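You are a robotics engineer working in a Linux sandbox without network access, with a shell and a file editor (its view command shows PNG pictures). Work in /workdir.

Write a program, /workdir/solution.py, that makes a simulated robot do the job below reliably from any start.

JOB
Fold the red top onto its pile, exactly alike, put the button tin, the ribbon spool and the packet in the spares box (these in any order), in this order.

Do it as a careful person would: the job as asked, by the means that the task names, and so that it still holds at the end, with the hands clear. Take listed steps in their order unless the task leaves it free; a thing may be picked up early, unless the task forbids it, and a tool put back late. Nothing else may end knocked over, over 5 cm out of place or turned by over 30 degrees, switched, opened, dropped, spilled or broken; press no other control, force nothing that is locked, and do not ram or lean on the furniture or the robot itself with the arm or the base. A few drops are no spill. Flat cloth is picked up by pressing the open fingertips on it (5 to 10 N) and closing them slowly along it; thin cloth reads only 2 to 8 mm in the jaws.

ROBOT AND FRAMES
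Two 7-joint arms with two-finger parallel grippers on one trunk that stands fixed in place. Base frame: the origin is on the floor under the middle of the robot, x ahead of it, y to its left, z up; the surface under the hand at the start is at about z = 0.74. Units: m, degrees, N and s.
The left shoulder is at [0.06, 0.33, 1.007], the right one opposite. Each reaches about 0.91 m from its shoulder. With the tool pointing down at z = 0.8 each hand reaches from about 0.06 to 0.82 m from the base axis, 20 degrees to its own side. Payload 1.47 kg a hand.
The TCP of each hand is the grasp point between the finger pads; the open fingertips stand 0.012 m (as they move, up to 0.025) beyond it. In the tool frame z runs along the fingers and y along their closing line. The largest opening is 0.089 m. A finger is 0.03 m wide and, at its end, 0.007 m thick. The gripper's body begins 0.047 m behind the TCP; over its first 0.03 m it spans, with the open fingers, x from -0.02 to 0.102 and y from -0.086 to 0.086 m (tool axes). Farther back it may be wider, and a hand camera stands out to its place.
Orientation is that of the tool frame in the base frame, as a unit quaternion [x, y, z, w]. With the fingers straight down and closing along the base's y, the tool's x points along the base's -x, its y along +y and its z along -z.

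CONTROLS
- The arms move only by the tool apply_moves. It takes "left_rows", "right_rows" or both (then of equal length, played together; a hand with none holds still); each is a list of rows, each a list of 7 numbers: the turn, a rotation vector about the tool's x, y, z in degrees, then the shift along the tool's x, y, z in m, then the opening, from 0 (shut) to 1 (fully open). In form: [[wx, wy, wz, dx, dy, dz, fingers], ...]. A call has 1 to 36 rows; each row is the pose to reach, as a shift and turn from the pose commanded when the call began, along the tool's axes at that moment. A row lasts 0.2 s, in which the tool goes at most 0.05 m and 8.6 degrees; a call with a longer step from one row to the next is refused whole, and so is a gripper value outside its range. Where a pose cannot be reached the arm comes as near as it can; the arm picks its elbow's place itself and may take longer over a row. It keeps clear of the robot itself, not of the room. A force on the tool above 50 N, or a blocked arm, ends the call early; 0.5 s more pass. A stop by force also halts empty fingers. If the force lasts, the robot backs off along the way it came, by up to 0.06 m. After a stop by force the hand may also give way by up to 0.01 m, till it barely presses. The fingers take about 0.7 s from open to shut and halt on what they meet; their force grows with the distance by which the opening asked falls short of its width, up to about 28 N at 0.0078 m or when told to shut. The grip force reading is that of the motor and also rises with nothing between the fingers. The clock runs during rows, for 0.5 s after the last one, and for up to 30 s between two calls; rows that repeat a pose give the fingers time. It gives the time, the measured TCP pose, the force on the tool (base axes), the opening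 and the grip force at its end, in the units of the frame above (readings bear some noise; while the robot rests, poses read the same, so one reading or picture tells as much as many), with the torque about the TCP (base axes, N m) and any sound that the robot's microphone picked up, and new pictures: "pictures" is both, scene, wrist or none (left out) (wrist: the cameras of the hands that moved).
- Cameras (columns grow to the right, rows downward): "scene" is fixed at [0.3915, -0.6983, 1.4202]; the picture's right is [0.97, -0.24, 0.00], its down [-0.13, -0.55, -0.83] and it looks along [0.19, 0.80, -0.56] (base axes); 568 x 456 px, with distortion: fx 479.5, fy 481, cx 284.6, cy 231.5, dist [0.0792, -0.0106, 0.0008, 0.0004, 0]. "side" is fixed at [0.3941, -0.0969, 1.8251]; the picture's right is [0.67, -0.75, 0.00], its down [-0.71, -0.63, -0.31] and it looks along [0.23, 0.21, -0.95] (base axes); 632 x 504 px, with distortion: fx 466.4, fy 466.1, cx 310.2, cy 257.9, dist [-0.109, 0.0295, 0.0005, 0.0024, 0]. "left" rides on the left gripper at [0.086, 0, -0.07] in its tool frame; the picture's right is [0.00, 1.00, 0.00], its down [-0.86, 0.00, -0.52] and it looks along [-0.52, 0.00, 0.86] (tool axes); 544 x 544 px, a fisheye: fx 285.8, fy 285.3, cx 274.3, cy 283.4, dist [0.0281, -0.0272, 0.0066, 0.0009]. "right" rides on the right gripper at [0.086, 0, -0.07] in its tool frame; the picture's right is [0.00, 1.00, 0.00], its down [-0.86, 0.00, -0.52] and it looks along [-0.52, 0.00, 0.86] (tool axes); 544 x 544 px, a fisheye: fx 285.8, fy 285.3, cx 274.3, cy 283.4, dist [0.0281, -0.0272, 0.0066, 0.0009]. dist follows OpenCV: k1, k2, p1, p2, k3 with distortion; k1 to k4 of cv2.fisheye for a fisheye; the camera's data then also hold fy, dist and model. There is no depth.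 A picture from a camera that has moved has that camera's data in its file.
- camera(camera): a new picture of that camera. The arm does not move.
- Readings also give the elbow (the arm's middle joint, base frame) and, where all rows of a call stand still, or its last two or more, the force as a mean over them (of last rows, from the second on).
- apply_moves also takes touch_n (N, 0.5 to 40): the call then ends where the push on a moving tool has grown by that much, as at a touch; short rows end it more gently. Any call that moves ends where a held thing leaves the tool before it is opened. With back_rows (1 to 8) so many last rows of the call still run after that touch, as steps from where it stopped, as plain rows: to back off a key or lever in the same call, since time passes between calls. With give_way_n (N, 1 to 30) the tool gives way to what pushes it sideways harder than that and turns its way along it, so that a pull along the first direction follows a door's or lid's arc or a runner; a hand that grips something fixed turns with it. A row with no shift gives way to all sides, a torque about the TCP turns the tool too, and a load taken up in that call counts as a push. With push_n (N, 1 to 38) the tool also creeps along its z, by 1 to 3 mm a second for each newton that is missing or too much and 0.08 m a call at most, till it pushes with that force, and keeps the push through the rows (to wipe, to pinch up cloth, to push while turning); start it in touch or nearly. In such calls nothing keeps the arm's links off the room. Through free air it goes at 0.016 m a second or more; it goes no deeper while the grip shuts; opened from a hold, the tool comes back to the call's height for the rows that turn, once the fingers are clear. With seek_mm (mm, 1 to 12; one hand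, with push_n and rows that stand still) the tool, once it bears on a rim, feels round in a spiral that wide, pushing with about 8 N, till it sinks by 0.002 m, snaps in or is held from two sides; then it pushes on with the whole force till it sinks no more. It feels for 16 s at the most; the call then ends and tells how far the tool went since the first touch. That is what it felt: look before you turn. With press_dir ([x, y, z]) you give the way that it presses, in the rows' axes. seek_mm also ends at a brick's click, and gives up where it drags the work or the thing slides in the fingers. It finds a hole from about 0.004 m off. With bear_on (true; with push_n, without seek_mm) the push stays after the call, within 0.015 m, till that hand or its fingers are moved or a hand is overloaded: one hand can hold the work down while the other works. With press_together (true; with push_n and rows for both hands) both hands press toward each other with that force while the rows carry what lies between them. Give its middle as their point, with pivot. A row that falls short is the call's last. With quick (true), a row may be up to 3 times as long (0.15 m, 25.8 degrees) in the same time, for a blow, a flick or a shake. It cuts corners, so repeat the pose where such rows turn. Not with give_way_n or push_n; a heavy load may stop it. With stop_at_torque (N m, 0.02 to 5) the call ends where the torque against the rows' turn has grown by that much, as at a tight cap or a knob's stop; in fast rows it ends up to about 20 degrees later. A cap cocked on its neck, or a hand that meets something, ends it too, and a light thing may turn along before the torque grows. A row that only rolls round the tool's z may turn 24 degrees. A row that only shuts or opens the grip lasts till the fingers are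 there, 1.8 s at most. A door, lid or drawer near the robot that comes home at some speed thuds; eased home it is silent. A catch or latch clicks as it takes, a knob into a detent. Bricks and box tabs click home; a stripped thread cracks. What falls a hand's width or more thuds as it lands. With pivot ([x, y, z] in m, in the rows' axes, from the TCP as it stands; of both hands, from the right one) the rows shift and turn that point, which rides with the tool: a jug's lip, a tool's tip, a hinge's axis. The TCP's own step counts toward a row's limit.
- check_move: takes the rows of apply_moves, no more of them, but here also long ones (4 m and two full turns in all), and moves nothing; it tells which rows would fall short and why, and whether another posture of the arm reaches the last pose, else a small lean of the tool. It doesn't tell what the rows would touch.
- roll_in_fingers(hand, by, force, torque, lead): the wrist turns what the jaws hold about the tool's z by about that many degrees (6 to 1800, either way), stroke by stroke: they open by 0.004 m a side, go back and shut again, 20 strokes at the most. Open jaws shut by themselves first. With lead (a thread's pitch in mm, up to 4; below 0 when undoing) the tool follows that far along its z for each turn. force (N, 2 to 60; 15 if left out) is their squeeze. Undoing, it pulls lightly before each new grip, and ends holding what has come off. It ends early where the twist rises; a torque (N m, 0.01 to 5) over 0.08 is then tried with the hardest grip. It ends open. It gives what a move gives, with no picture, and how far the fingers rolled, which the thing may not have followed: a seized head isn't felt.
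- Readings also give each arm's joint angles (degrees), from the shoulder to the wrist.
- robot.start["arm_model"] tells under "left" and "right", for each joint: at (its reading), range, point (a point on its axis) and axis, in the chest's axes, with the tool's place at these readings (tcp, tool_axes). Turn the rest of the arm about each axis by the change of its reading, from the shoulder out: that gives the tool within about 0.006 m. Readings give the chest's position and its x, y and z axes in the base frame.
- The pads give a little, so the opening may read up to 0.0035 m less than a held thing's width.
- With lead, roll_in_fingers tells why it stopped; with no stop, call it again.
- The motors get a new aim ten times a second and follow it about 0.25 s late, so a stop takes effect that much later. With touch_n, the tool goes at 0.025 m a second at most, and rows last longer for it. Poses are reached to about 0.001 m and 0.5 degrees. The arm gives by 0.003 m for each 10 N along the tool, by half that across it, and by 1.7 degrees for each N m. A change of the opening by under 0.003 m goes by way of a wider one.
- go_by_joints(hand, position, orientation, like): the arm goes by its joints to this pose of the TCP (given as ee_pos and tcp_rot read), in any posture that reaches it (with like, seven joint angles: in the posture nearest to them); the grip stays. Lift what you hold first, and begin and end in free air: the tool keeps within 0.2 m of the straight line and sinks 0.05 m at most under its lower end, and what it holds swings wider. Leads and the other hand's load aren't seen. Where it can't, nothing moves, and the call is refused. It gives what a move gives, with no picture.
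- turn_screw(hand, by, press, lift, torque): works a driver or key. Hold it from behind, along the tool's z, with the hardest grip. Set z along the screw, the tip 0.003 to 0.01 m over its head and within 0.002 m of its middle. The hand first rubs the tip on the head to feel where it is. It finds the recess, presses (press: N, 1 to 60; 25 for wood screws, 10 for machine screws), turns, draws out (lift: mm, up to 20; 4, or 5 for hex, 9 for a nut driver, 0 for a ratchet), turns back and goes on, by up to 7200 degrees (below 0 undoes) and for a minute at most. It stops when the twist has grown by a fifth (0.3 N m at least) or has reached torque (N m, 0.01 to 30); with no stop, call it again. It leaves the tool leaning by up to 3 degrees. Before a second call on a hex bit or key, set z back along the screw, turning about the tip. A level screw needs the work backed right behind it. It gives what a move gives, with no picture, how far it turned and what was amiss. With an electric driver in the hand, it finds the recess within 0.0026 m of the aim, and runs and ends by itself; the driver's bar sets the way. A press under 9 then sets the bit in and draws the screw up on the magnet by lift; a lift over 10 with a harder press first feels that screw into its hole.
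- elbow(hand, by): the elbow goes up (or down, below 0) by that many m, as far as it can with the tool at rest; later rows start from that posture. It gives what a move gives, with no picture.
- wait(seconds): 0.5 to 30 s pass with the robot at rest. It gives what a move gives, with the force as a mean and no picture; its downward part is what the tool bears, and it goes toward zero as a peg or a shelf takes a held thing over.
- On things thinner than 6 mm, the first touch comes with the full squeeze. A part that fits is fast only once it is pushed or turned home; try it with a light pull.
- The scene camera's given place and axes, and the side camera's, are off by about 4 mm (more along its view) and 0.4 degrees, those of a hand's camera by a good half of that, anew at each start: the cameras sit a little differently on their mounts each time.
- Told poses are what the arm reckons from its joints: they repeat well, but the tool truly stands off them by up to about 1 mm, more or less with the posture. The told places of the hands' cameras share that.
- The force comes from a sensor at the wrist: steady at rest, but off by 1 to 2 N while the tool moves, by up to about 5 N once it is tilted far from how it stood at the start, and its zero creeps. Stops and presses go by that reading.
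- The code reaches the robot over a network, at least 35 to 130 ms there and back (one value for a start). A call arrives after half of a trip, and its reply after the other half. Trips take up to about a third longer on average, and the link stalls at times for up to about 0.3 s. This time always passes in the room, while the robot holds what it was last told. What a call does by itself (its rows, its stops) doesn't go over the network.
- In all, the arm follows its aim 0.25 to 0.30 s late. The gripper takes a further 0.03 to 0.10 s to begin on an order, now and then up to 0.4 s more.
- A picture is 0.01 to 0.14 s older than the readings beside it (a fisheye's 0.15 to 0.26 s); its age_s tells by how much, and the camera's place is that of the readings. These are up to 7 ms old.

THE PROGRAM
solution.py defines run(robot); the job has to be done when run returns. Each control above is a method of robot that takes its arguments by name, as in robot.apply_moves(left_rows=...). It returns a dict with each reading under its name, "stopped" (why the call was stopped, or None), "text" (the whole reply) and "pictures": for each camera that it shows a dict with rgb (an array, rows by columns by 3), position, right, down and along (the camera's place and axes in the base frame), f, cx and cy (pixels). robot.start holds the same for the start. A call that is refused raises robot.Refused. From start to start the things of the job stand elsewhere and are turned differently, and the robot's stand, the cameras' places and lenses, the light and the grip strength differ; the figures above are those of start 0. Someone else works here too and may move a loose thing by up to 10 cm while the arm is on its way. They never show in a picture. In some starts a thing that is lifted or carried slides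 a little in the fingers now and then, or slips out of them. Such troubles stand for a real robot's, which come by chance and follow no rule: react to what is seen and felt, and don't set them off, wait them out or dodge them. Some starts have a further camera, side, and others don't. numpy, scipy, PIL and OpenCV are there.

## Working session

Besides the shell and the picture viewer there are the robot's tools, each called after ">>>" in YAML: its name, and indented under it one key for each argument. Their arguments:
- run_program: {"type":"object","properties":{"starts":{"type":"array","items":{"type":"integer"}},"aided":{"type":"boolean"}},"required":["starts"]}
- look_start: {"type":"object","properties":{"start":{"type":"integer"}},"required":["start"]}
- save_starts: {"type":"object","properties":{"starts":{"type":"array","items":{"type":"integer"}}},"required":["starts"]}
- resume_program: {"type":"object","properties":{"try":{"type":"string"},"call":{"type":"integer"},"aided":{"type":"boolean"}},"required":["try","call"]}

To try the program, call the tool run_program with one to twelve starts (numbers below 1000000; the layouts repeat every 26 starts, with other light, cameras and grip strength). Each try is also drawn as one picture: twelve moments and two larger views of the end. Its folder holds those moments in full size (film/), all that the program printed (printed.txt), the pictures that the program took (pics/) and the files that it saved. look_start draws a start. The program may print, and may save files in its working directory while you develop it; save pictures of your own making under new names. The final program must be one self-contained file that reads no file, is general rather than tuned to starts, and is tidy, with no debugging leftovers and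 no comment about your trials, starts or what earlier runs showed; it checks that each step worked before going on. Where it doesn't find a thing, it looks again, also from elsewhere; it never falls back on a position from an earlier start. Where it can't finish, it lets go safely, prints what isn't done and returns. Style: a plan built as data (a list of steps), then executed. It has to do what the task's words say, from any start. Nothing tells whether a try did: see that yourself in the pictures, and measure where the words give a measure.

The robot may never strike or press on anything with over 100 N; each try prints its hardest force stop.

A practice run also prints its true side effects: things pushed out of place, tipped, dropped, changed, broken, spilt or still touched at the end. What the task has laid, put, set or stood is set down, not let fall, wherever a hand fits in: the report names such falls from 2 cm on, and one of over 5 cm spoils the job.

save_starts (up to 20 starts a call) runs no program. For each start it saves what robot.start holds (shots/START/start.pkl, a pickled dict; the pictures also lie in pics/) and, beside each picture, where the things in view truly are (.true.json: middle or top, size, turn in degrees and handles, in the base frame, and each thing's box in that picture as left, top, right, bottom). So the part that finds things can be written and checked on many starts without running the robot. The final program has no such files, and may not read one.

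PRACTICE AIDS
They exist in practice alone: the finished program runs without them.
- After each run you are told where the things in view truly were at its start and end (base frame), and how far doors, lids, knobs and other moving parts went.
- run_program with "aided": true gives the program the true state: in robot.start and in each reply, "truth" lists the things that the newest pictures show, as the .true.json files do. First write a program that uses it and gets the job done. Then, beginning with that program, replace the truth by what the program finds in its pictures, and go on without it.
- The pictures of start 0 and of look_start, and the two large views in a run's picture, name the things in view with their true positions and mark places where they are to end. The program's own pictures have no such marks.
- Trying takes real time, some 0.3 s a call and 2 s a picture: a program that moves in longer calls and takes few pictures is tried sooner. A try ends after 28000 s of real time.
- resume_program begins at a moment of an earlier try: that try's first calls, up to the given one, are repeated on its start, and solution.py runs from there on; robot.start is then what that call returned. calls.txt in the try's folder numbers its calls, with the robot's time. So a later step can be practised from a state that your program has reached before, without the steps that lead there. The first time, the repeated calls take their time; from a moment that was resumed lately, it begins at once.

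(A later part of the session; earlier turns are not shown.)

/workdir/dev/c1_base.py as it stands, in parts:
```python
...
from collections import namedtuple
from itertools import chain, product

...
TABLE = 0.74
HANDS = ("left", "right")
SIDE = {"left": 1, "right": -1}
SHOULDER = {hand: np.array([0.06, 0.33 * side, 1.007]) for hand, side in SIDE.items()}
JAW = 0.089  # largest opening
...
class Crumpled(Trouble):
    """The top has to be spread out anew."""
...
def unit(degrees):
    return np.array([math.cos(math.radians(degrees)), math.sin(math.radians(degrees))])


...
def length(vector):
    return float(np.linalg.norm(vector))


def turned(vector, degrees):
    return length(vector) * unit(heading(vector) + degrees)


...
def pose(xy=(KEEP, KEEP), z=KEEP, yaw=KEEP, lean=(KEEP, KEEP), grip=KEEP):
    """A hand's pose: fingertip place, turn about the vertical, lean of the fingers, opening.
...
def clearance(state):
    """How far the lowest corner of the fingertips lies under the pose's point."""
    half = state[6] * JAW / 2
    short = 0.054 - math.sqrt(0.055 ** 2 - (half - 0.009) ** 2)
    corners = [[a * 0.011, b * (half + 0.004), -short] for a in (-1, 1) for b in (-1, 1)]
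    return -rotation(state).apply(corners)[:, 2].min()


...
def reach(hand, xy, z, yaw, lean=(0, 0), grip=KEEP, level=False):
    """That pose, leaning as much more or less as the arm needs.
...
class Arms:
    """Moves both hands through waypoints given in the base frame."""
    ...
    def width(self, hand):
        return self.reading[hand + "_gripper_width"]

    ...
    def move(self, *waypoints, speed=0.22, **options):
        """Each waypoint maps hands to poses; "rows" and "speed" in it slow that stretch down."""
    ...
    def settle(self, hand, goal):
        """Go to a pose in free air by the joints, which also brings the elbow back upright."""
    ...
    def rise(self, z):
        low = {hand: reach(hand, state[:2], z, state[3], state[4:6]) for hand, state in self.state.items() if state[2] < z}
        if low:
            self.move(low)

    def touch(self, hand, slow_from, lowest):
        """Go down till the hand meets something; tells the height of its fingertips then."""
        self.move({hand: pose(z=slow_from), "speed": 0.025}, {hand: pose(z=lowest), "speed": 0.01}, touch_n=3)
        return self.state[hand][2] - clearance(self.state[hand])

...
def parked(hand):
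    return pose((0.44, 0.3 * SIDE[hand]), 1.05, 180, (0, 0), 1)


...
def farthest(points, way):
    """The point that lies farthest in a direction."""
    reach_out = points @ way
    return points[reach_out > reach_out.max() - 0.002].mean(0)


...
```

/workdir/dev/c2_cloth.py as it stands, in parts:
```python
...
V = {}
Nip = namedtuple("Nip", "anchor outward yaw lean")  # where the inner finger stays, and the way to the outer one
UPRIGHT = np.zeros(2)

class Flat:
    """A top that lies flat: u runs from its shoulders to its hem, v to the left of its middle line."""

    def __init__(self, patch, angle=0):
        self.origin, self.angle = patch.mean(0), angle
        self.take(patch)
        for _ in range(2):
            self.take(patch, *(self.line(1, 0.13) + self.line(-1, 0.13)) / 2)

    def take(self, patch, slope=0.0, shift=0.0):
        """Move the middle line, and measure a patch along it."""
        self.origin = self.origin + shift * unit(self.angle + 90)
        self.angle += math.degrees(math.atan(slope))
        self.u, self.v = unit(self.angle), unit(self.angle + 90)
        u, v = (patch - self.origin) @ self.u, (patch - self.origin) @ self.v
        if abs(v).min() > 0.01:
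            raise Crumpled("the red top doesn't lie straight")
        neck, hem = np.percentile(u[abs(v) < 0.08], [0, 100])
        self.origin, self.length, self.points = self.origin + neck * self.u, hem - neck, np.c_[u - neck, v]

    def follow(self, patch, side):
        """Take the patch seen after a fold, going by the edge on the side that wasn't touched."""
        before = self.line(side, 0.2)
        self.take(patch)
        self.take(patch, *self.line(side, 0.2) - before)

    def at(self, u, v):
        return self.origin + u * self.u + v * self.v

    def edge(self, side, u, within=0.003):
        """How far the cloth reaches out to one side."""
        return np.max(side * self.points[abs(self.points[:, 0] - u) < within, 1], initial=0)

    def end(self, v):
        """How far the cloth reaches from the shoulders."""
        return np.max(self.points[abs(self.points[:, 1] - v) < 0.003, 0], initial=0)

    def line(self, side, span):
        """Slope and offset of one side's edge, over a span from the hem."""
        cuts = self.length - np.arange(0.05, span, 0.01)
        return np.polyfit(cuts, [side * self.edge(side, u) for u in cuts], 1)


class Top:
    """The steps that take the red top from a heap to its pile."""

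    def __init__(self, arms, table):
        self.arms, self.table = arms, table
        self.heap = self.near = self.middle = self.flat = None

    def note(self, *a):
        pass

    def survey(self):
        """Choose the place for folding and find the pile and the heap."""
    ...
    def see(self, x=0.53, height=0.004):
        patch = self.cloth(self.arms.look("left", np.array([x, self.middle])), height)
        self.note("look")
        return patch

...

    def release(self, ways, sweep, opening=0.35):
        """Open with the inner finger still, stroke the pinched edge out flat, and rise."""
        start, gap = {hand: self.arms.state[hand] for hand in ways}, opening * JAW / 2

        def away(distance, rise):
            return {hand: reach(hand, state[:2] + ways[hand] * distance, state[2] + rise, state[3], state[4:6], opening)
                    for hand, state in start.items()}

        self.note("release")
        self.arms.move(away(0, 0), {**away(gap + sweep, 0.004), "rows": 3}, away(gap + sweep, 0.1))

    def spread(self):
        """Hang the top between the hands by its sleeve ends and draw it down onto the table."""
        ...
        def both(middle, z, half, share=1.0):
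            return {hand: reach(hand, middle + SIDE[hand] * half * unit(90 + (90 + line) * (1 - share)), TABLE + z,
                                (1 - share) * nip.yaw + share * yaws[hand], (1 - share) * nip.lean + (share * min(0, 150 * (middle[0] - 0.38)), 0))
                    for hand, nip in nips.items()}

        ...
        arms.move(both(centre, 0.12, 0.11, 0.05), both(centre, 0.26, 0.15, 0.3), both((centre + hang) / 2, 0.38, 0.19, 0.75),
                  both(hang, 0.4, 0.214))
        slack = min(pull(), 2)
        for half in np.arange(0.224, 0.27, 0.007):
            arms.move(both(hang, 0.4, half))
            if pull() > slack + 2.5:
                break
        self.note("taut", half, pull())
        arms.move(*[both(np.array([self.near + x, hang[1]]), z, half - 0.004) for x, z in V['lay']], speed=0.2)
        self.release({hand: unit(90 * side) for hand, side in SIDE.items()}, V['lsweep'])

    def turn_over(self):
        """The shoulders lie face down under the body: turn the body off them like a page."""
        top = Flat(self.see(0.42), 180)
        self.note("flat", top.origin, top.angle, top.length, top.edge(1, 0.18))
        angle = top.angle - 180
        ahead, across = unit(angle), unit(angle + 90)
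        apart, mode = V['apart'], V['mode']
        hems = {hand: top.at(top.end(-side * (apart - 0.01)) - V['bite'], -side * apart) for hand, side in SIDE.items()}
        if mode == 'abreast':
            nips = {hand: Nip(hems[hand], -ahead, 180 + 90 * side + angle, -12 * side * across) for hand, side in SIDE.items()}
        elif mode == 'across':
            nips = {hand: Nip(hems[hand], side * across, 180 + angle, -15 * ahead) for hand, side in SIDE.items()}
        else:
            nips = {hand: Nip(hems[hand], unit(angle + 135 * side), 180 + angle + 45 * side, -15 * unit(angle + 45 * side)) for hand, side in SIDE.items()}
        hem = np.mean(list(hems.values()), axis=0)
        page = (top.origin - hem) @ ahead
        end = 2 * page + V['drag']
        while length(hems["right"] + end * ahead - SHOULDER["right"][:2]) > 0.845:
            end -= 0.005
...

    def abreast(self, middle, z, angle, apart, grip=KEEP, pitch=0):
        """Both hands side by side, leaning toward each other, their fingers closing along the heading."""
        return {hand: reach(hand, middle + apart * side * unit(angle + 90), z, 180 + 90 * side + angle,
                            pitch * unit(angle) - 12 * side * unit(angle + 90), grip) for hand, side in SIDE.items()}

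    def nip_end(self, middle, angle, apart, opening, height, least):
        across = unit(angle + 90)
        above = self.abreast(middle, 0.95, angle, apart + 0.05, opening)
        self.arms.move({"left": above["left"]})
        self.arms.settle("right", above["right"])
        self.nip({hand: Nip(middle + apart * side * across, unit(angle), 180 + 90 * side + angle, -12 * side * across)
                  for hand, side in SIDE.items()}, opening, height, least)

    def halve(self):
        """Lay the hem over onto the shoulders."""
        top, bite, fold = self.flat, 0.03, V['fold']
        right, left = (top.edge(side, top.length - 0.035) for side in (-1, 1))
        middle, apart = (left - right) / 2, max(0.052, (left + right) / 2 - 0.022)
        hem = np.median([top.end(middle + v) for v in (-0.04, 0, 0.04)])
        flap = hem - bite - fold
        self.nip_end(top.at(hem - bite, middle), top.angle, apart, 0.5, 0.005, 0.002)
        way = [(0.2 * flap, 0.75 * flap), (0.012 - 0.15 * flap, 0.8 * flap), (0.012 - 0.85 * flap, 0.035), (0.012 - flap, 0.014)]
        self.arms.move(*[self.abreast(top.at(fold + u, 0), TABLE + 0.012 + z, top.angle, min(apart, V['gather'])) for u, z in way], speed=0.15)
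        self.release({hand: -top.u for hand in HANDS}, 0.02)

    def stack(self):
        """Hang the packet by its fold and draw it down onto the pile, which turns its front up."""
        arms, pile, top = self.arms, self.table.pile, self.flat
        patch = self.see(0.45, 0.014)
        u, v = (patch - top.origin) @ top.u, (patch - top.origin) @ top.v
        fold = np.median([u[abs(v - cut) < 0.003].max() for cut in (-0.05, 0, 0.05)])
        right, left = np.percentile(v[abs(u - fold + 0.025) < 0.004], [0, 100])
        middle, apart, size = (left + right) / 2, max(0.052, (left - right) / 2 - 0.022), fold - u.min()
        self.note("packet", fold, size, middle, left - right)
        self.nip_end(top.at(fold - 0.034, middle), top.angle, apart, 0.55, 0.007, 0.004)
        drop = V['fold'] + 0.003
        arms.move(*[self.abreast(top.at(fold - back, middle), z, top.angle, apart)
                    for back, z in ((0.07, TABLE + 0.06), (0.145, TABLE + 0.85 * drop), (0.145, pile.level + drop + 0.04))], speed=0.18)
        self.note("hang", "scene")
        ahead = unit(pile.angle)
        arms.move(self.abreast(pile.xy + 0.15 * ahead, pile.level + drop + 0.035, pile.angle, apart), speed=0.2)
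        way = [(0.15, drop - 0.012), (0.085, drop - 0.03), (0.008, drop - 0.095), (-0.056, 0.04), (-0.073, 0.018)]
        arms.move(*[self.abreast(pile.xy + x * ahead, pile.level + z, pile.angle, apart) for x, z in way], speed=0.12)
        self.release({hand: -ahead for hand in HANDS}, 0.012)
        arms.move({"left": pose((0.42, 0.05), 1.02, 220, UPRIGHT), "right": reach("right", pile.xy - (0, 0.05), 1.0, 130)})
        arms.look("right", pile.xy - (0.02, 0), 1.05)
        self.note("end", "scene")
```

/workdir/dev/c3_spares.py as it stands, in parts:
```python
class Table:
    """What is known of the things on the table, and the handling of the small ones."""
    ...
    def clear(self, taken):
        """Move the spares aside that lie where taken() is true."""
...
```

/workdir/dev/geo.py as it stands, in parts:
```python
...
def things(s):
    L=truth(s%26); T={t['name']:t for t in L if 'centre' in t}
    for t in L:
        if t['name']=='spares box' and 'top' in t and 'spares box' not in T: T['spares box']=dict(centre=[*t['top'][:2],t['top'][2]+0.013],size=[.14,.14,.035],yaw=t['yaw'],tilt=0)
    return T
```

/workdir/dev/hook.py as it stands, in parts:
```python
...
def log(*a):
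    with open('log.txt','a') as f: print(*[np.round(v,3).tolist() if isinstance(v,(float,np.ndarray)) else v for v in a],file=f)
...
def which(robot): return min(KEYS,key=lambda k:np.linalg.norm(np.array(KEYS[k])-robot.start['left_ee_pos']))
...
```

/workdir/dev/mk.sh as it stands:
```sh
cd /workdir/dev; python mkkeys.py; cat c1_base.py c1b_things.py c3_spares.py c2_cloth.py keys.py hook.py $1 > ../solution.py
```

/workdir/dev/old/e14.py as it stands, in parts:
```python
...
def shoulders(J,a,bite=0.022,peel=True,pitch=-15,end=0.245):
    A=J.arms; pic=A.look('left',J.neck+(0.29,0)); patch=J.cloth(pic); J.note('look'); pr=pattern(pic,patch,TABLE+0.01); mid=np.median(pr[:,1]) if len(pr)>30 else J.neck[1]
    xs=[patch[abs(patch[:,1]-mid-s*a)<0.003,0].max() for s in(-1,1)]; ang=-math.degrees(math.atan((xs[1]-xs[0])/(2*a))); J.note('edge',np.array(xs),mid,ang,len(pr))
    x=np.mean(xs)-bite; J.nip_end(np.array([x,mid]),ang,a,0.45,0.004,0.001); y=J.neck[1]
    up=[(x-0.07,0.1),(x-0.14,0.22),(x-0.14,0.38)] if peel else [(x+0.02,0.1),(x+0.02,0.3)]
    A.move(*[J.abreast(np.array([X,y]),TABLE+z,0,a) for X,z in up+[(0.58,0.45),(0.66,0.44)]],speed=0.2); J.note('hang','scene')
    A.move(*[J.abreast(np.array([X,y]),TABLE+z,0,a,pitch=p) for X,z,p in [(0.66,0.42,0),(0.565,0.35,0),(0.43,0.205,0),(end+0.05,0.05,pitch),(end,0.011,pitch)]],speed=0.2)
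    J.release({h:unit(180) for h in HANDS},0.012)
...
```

View /workdir/dev/a.png

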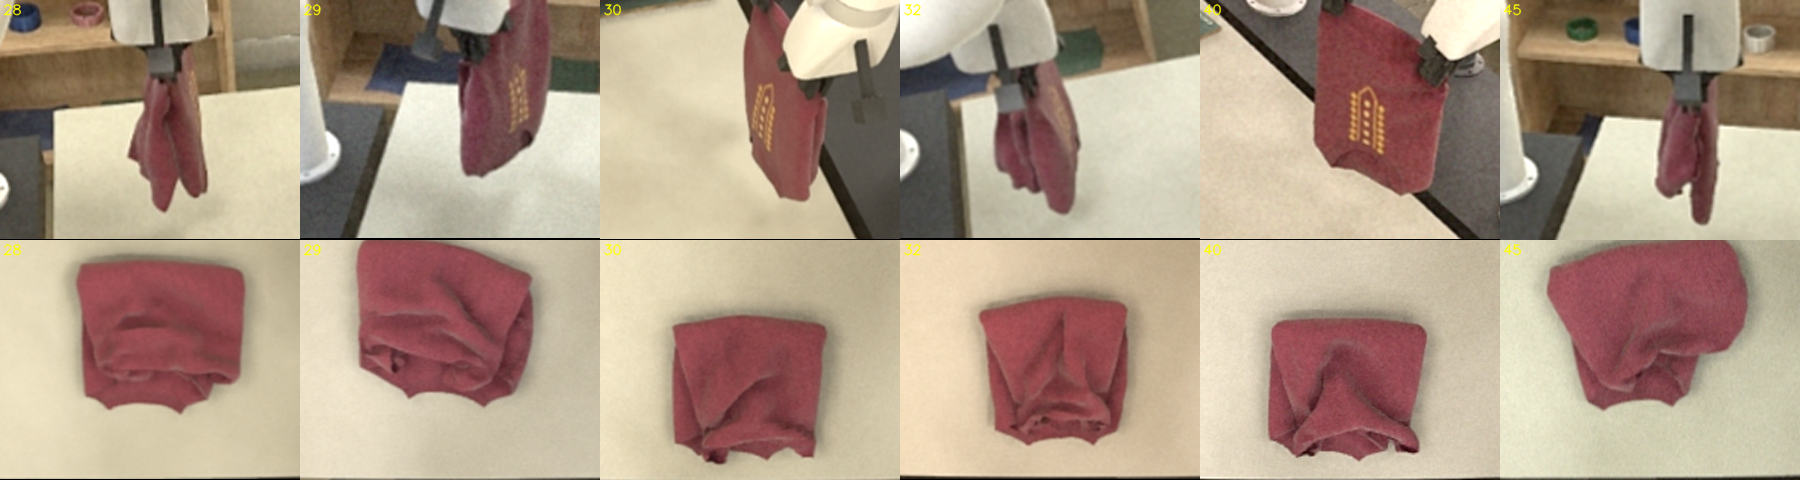

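```bash
cd /workdir/dev; cp c2_cloth.py old/c2_v4.py; mv e16.py old/; python - <<'E'
s=open('c2_cloth.py').read()
a=s.index('class Flat'); b=s.index('class Top')
s=s[:a]+'''class Flat:
    """A top that lies flat: u runs from its shoulders to its hem, v to the left of its middle line."""

    def __init__(self, patch, angle=0):
        self.patch, self.origin, self.angle = patch, patch.mean(0), angle
        self.align(0, 0)

    def align(self, slope, shift):
        """Move the middle line, and measure the cloth along it."""
        self.origin = self.origin + shift * unit(self.angle + 90)
        self.angle += math.degrees(math.atan(slope))
        self.u, self.v = unit(self.angle), unit(self.angle + 90)
        u, v = (self.patch - self.origin) @ self.u, (self.patch - self.origin) @ self.v
        if abs(v).min() > 0.01:
            raise Crumpled("the red top doesn't lie straight")
        neck, hem = np.percentile(u[abs(v) < 0.08], [0, 100])
        self.origin, self.length, self.points = self.origin + neck * self.u, hem - neck, np.c_[u - neck, v]

    def centred(self, first, last):
        """With the middle line between the sides, along a stretch given in shares of the length."""
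        for _ in range(2):
            self.align(*(self.line(1, first, last) + self.line(-1, first, last)) / 2)
        return self

    def at(self, u, v):
        return self.origin + u * self.u + v * self.v

    def edge(self, side, u, within=0.003):
        """How far the cloth reaches out to one side."""
        return np.max(side * self.points[abs(self.points[:, 0] - u) < within, 1], initial=0)

    def ends(self, v):
        """Where the cloth begins and ends, from the shoulders."""
        cut = self.points[abs(self.points[:, 1] - v) < 0.002, 0]
        return np.min(cut, initial=self.length), np.max(cut, initial=0)

    def line(self, side, first, last):
        """Slope and offset of one side's edge."""
        cuts = self.length * np.linspace(first, last, 12)
        return np.polyfit(cuts, [side * self.edge(side, u) for u in cuts], 1)

    def collar(self):
        """The middle of the notch that the collar makes in the outline, and its depth."""
        cuts = np.arange(-0.11, 0.11, 0.002)
        outline = np.minimum([self.ends(v)[0] for v in cuts], 0.06)

        def depth(pair):
            return outline[pair[0] + 8:pair[1] - 7].mean() - outline[list(pair)].mean()

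        pair = max(((first, last) for first in range(60) for last in range(first + 42, min(first + 60, len(cuts)))), key=depth)
        return cuts[list(pair)].mean(), depth(pair)


'''+s[b:]
a=s.index('        arms.move(*[both(np.array([self.near + x'); b=s.index('    def abreast')
s=s[:a]+'''        lay = [both(np.array([self.near + x, hang[1]]), z, half - 0.004) for x, z in V['lay']]
        arms.move(*lay[:4], speed=0.2)
        self.note("yoke", "scene")
        arms.move(*lay[4:], speed=0.245)
        self.release({hand: unit(90 * side) for hand, side in SIDE.items()}, 0.025, 0.01)

    def turn_over(self):
        """The shoulders lie face down under the body: turn the body off them like a page."""
        top = Flat(self.see(0.42), 180).centred(0.45, 0.85)
        self.note("flat", top.origin, top.angle, top.length, top.edge(1, 0.18), np.array(top.collar()))
        angle, apart = top.angle - 180, 0.125
        ahead = unit(angle)
        hems = {hand: top.at(top.ends(-side * (apart - 0.01))[1] - V['bite'], -side * apart) for hand, side in SIDE.items()}
        nips = {hand: Nip(hems[hand], -ahead, 180 + 90 * side + angle, 12 * side * top.v) for hand, side in SIDE.items()}
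        page = (top.origin - hems["right"]) @ ahead
        end = 2 * page + V['drag']
        while length(hems["right"] + end * ahead - SHOULDER["right"][:2]) > 0.845:
            end -= 0.005

        def both(u, z, share):
            return {hand: reach(hand, nip.anchor + u * ahead, TABLE + z, nip.yaw, nip.lean * (1 - share)) for hand, nip in nips.items()}

        for hand, nip in nips.items():
            self.arms.settle(hand, reach(hand, nip.anchor + 0.06 * ahead, 0.93, nip.yaw, nip.lean, 0.5))
        self.nip(nips, least=0.001)
        self.arms.move(both(0.1 * page, 0.2 * page, 0), both(0.45 * page, 0.62 * page, 0.2), both(page + 0.02, V['apex'] * page, 0.5),
                       both(0.5 * (page + end) + 0.03, 0.62 * page, 0.8), both(end, 0.008, 1), speed=0.2)
        self.release({hand: ahead for hand in HANDS}, V['sweep'])

    def draw_near(self):
        """Press the fingertips on both shoulders and slide the top to the place for folding."""
        arms, top = self.arms, Flat(self.see(0.58)).centred(0.55, 0.85)
        self.note("flat", top.origin, top.angle, top.length, np.array(top.collar()))
        top.align(0, top.collar()[0])
        v = V['press']
        goal = np.array([max(self.near, 0.255), self.middle])
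        starts = {hand: top.ends(side * v)[0] + V['pbite'] for hand, side in SIDE.items()}

        def both(neck, angle, rise, opening=0.9):
            states = {hand: reach(hand, neck + turned((starts[hand], side * v), angle), TABLE + 0.004, 180 + angle - 25 * side, grip=opening, level=True)
                      for hand, side in SIDE.items()}
            return {hand: state + pose((0, 0), clearance(state) + rise, 0, UPRIGHT, 0) for hand, state in states.items()}

        arms.move(both(top.origin, top.angle, 0.12), both(top.origin, top.angle, 0.016), {**both(top.origin, top.angle, 0), "rows": 2})
        arms.move({**both(top.origin, top.angle, 0), "rows": 3}, both(goal, 0, 0), speed=0.1, push_n=4)
        self.note("drawn")
        arms.let_go()
        top = self.flat = Flat(self.see()).centred(0.55, 0.85)
        self.note("flat", top.origin, top.angle, top.length, np.array(top.collar()), top.edge(1, 0.3), top.edge(-1, 0.1, 0.1), top.edge(1, 0.1, 0.1))
        top.align(0, top.collar()[0])
        if top.length < 0.32:
            raise Crumpled("the shoulders didn't open out")

    def fold_in(self, side, anchor, target, rise, sweep, low=0.013):
        top = self.flat
        outward, yaw = side * top.v, 180 + top.angle
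        self.nip({"left": Nip(anchor, outward, yaw, UPRIGHT)})
        way = [{"left": reach("left", anchor + (target - anchor) * share, TABLE + height, yaw, V['flean'] * share * outward)}
               for share, height in ((0.4, 0.013 + rise), (0.56, 0.013 + rise), (1, low))]
        if rise > 0.055:
            self.arms.move(*way[:2])
            self.note("apex", "scene")
            self.arms.move(*way[2:])
            self.note("down", "scene")
        else:
            self.arms.move(*way)
        self.release({"left": -outward}, sweep)

    def measured(self, top):
        self.flat = top
        self.note("side", top.origin, top.angle, np.array(top.collar()), np.array([[top.edge(s, u, 0.01) for u in (0.06, 0.13, 0.2, 0.3, 0.38)] for s in (-1, 1)]))

    def fold_sleeve(self, side):
        """Lay one sleeve across the back; the side of the body follows it."""
        top, arms = self.flat, self.arms
        edge, arc, low, sweep = V['first' if side < 0 else 'second']
        points = top.points[top.points[:, 0] < 0.26] * (1, side)
        u, v = points[abs(points[:, 1] - points[:, 1].max() + 0.033) < 0.003].mean(0)
        if V['hold']:
            arms.move({"left": reach("left", top.at(u + 0.1, side * v), 1.0, 180)})
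            arms.settle("right", pose(top.at(0.03, 0), TABLE + 0.08, 360, (20, 8), 0.3))
            arms.move({"right": pose(z=TABLE + 0.006)})
            arms.move({"right": pose(), "rows": 3}, push_n=4)
        self.fold_in(side, top.at(u, side * v), top.at(u + V['down'], side * (2 * edge - v)), arc * (v - edge), sweep, low)
        if V['hold']:
            arms.let_go()
            arms.settle("right", parked("right"))
        after = Flat(self.see(height=0.008), top.angle)
        if side < 0:
            after.align(*after.line(1, 0.55, 0.85) - (0, 0.155))
            after.align(0, after.collar()[0])
        else:
            after.centred(0.14, 0.48)
        self.measured(after)

    def fold_seam(self, side):
        top = self.flat
        u, v = farthest(top.points[top.points[:, 0] > top.length - 0.1] * (1, side), unit(80))
        if v > V['seam']:
            target = np.interp(v, (0.095, 0.15), (0.074, 0.05)) + V['starget']
            self.fold_in(side, top.at(u - 0.035, side * (v - 0.032)), top.at(top.length - 0.045, side * target), 0.03 + 0.3 * (v - 0.1), 0.02)
            self.measured(Flat(self.see(height=0.008), top.angle).centred(0.14, 0.48))

'''+s[b:]
s=s.replace('def release(self, ways, sweep, opening=0.35)','def release(self, ways, sweep, lift=0.004, opening=0.35)').replace('away(gap + sweep, 0.004)','away(gap + sweep, lift)')
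s=s.replace("(share * min(0, 150 * (middle[0] - 0.38)), 0))","(share * min(V['llean'], 150 * (middle[0] - 0.38)), 0))")
s=s.replace('''opening, height, least):
        across''','''opening, height, least, pitch=0):
        across''').replace('''180 + 90 * side + angle, -12 * side * across)
                  for hand''','''180 + 90 * side + angle, pitch * unit(angle) - 12 * side * across)
                  for hand''')
s=s.replace("top.end(middle + v) for","top.ends(middle + v)[1] for")
s=s.replace("self.nip_end(top.at(fold - 0.034, middle), top.angle, apart, 0.55, 0.007, 0.004)\n        drop = V['fold'] + 0.003","self.nip_end(top.at(fold - V['kbite'], middle), top.angle, apart, V['kopen'], 0.005, 0.004, V['kpitch'])\n        drop = 0.203")
open('c2_cloth.py','w').write(s)
s=open('c1_base.py').read()
s=s.replace('''    def touch(self''','''    def let_go(self):
        """Open both hands a little and lift them off."""
        for _ in range(3):
            with suppress(Trouble):
                self.move({hand: pose(z=state[2] + 0.005, grip=min(1, self.width(hand) / JAW + 0.1)) for hand, state in self.state.items()})
                return self.rise(0.9)

    def touch(self''').replace("from itertools","from contextlib import suppress\nfrom itertools")
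open('c1_base.py','w').write(s)
E
cat > e17.py <<'E'

def LAY(x0,z=0.115): return [(x0-0.02,0.36),(x0-0.02,0.32),(x0+0.06,0.25),(x0+0.185,z),(x0+0.28,0.04),(x0+0.30,0.008)]
V.update(hang=0.42,down=0.0,seam=0.095,starget=0,fold=0.23,gather=0.064,lay=LAY(0.01),llean=-15,press=0.105,pbite=0.018,bite=0.028,drag=0.01,sweep=0.04,apex=0.88,flean=30,hold=0,
  first=(0.1,0.8,0.016,0.008),second=(0.09,0.9,0.03,0.008),kbite=0.034,kopen=0.55,kpitch=-10)
VAR={28:{},29:dict(kpitch=-6,first=(0.1,1.0,0.025,0),second=(0.1,1.1,0.035,0)),30:dict(kpitch=-14,hold=1,second=(0.1,0.8,0.03,0.008)),31:dict(kbite=0.028,first=(0.105,0.8,0.016,0.02),second=(0.085,0.72,0.035,0.02)),
 32:dict(kbite=0.06,kpitch=0,fold=0.24,flean=10),36:dict(kbite=0.045,kopen=0.7,kpitch=-8,hold=1,first=(0.095,0.9,0.025,0.008),second=(0.09,0.9,0.035,0.008)),45:dict(kpitch=-20,llean=0,first=(0.1,0.55,0.02,0.008),second=(0.09,0.55,0.035,0.008)),
 38:dict(kbite=0.022,first=(0.11,1.1,0.02,0.008),second=(0.1,1.2,0.03,0.008)),40:dict(kbite=0.04,kopen=0.65,kpitch=-14,down=0.02),37:dict(pbite=0.008,press=0.1),41:dict(down=0.035,llean=-25),27:dict(hold=1,first=(0.1,0.6,0.02,0.008),second=(0.095,0.6,0.03,0.008),kbite=0.028,kpitch=-15)}
def main(robot):
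    s=which(robot); V.update(VAR[s]); log(s,VAR[s])
    A=Arms(robot); T=Table(A); J=Top(A,T)
    J.survey()
    if s in(50,): T.clear(J.needs)
    try:
        J.spread(); J.turn_over(); J.draw_near(); J.fold_sleeve(-1); J.fold_sleeve(1); J.fold_seam(-1); J.fold_seam(1); J.halve(); J.stack()
    except Exception:
        log(traceback.format_exc()[-300:]); A.move({h:pose(grip=0.5) for h in HANDS}); A.rise(1.0)
E
sh mk.sh e17.py; P=../runs/021_start32/pics; L=$(ls $P/*_left.png | tail -n +2); NOSP=1 python fake.py 36 $(ls $P/*_right.png | sed -n 3p) $L | grep -v -E '^\[(look|apex|down|release|shut)' | cut -c1-220; python - <<'E'
from geo import *
for s in range(26):
    T=things(s); print(s,[np.round(T[n]['centre'][:2],2).tolist() for n in('button tin','ribbon spool','packet') if n in T and T[n]['centre'][1]>-0.1],end='; ')
E
ls ../shots | tr '\n' ' '
```

```text
wrist limit left 167 184.99999999999997
36 {'kbite': 0.045, 'kopen': 0.7, 'kpitch': -8, 'hold': 1, 'first': (0.095, 0.9, 0.025, 0.008), 'second': (0.09, 0.9, 0.035, 0.008)}
[pile] 12/0 [0.341, -0.428] 1.123 [0.256, 0.217] 0.74 0.931
[taut] 31/0 l:[0.42,0.405,1.14] y60 l[-15,0] Fz0 w4.5 j0 r:[0.42,-0.127,1.14] y220 l[-15,0] Fz0 w4.5 j0 0.266 0.0
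[yoke] 35/0 l:[0.391,0.401,0.855] y60 l[-15,0] Fz0 w4.5 j0 r:[0.391,-0.123,0.855] y220 l[-15,0] Fz0 w4.5 j0 scene
[flat] 43/0 [0.545, 0.092] 201.262 0.24 0.074 [0.058, 0.021]
[flat] 62/0 [0.207, 0.069] 17.149 0.369 [-0.038, 0.002]
[drawn] 68/0
[flat] 73/1 [0.475, 0.125] 2.331 0.415 [0.013, 0.011] 0.151 0.228 0.244
[side] 97/1 [0.281, 0.155] -1.915 [0.001, 0.01] [[0.187, 0.229, 0.155, 0.157, 0.158], [0.175, 0.221, 0.144, 0.141, 0.146]]
[side] 121/1 [0.291, 0.251] -14.165 [-0.068, 0.009] [[0.146, 0.14, 0.126, 0.127, 0.13], [0.169, 0.147, 0.106, 0.118, 0.13]]
[side] 132/1 [0.3, 0.264] -23.901 [-0.068, 0.001] [[0.151, 0.139, 0.11, 0.07, 0.018], [0.168, 0.112, 0.134, 0.166, 0.136]]
[side] 144/1 [0.273, 0.137] 1.597 [0.003, 0.011] [[0.087, 0.089, 0.085, 0.073, 0.056], [0.089, 0.087, 0.091, 0.107, 0.116]]
[packet] 165/1 0.404 0.398 -0.015 0.11
[hang] 178/1 l:[0.531,0.182,0.983] y272 l[0,-12] Fz0 w4.5 j0 r:[0.534,0.078,0.983] y92 l[0,12] Fz0 w4.5 j0 scene
[end] 192/1 scene

0 [[0.64, 0.01], [0.55, -0.09]]; 1 [[0.62, -0.04], [0.54, -0.08]]; 2 [[0.51, -0.1]]; 3 []; 4 []; 5 []; 6 []; 7 [[0.76, 0.03]]; 8 [[0.75, -0.07], [0.6, 0.02], [0.74, 0.14]]; 9 [[0.62, 0.05]]; 10 []; 11 [[0.7, -0.08], [0.62, -0.1]]; 12 []; 13 [[0.63, -0.09], [0.7, 0.01]]; 14 [[0.6, -0.08]]; 15 []; 16 [[0.66, 0.02]]; 17 [[0.69, -0.07]]; 18 [[0.49, -0.02], [0.66, -0.04]]; 19 [[0.66, -0.1]]; 20 [[0.7, -0.04], [0.58, -0.02]]; 21 [[0.63, -0.07], [0.49, -0.04], [0.69, 0.02]]; 22 [[0.59, 0.12], [0.74, -0.07], [0.5, -0.04]]; 23 [[0.75, -0.09], [0.7, 0.05]]; 24 [[0.63, -0.02], [0.53, -0.01]]; 25 [[0.68, 0.06], [0.56, -0.08]]; 0 1 10 11 12 13 14 15 16 17 18 19 2 20 21 22 23 24 25 26 27 28 29 3 30 31 32 33 34 35 36 37 38 39 4 40 41 42 43 44 45 46 47 5 50 6 63 7 8 9 
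```

```bash
cd /workdir/dev; sed -i 's/,27:dict/,43:dict/' e17.py; sh mk.sh e17.py
```

```text
(no output)
```

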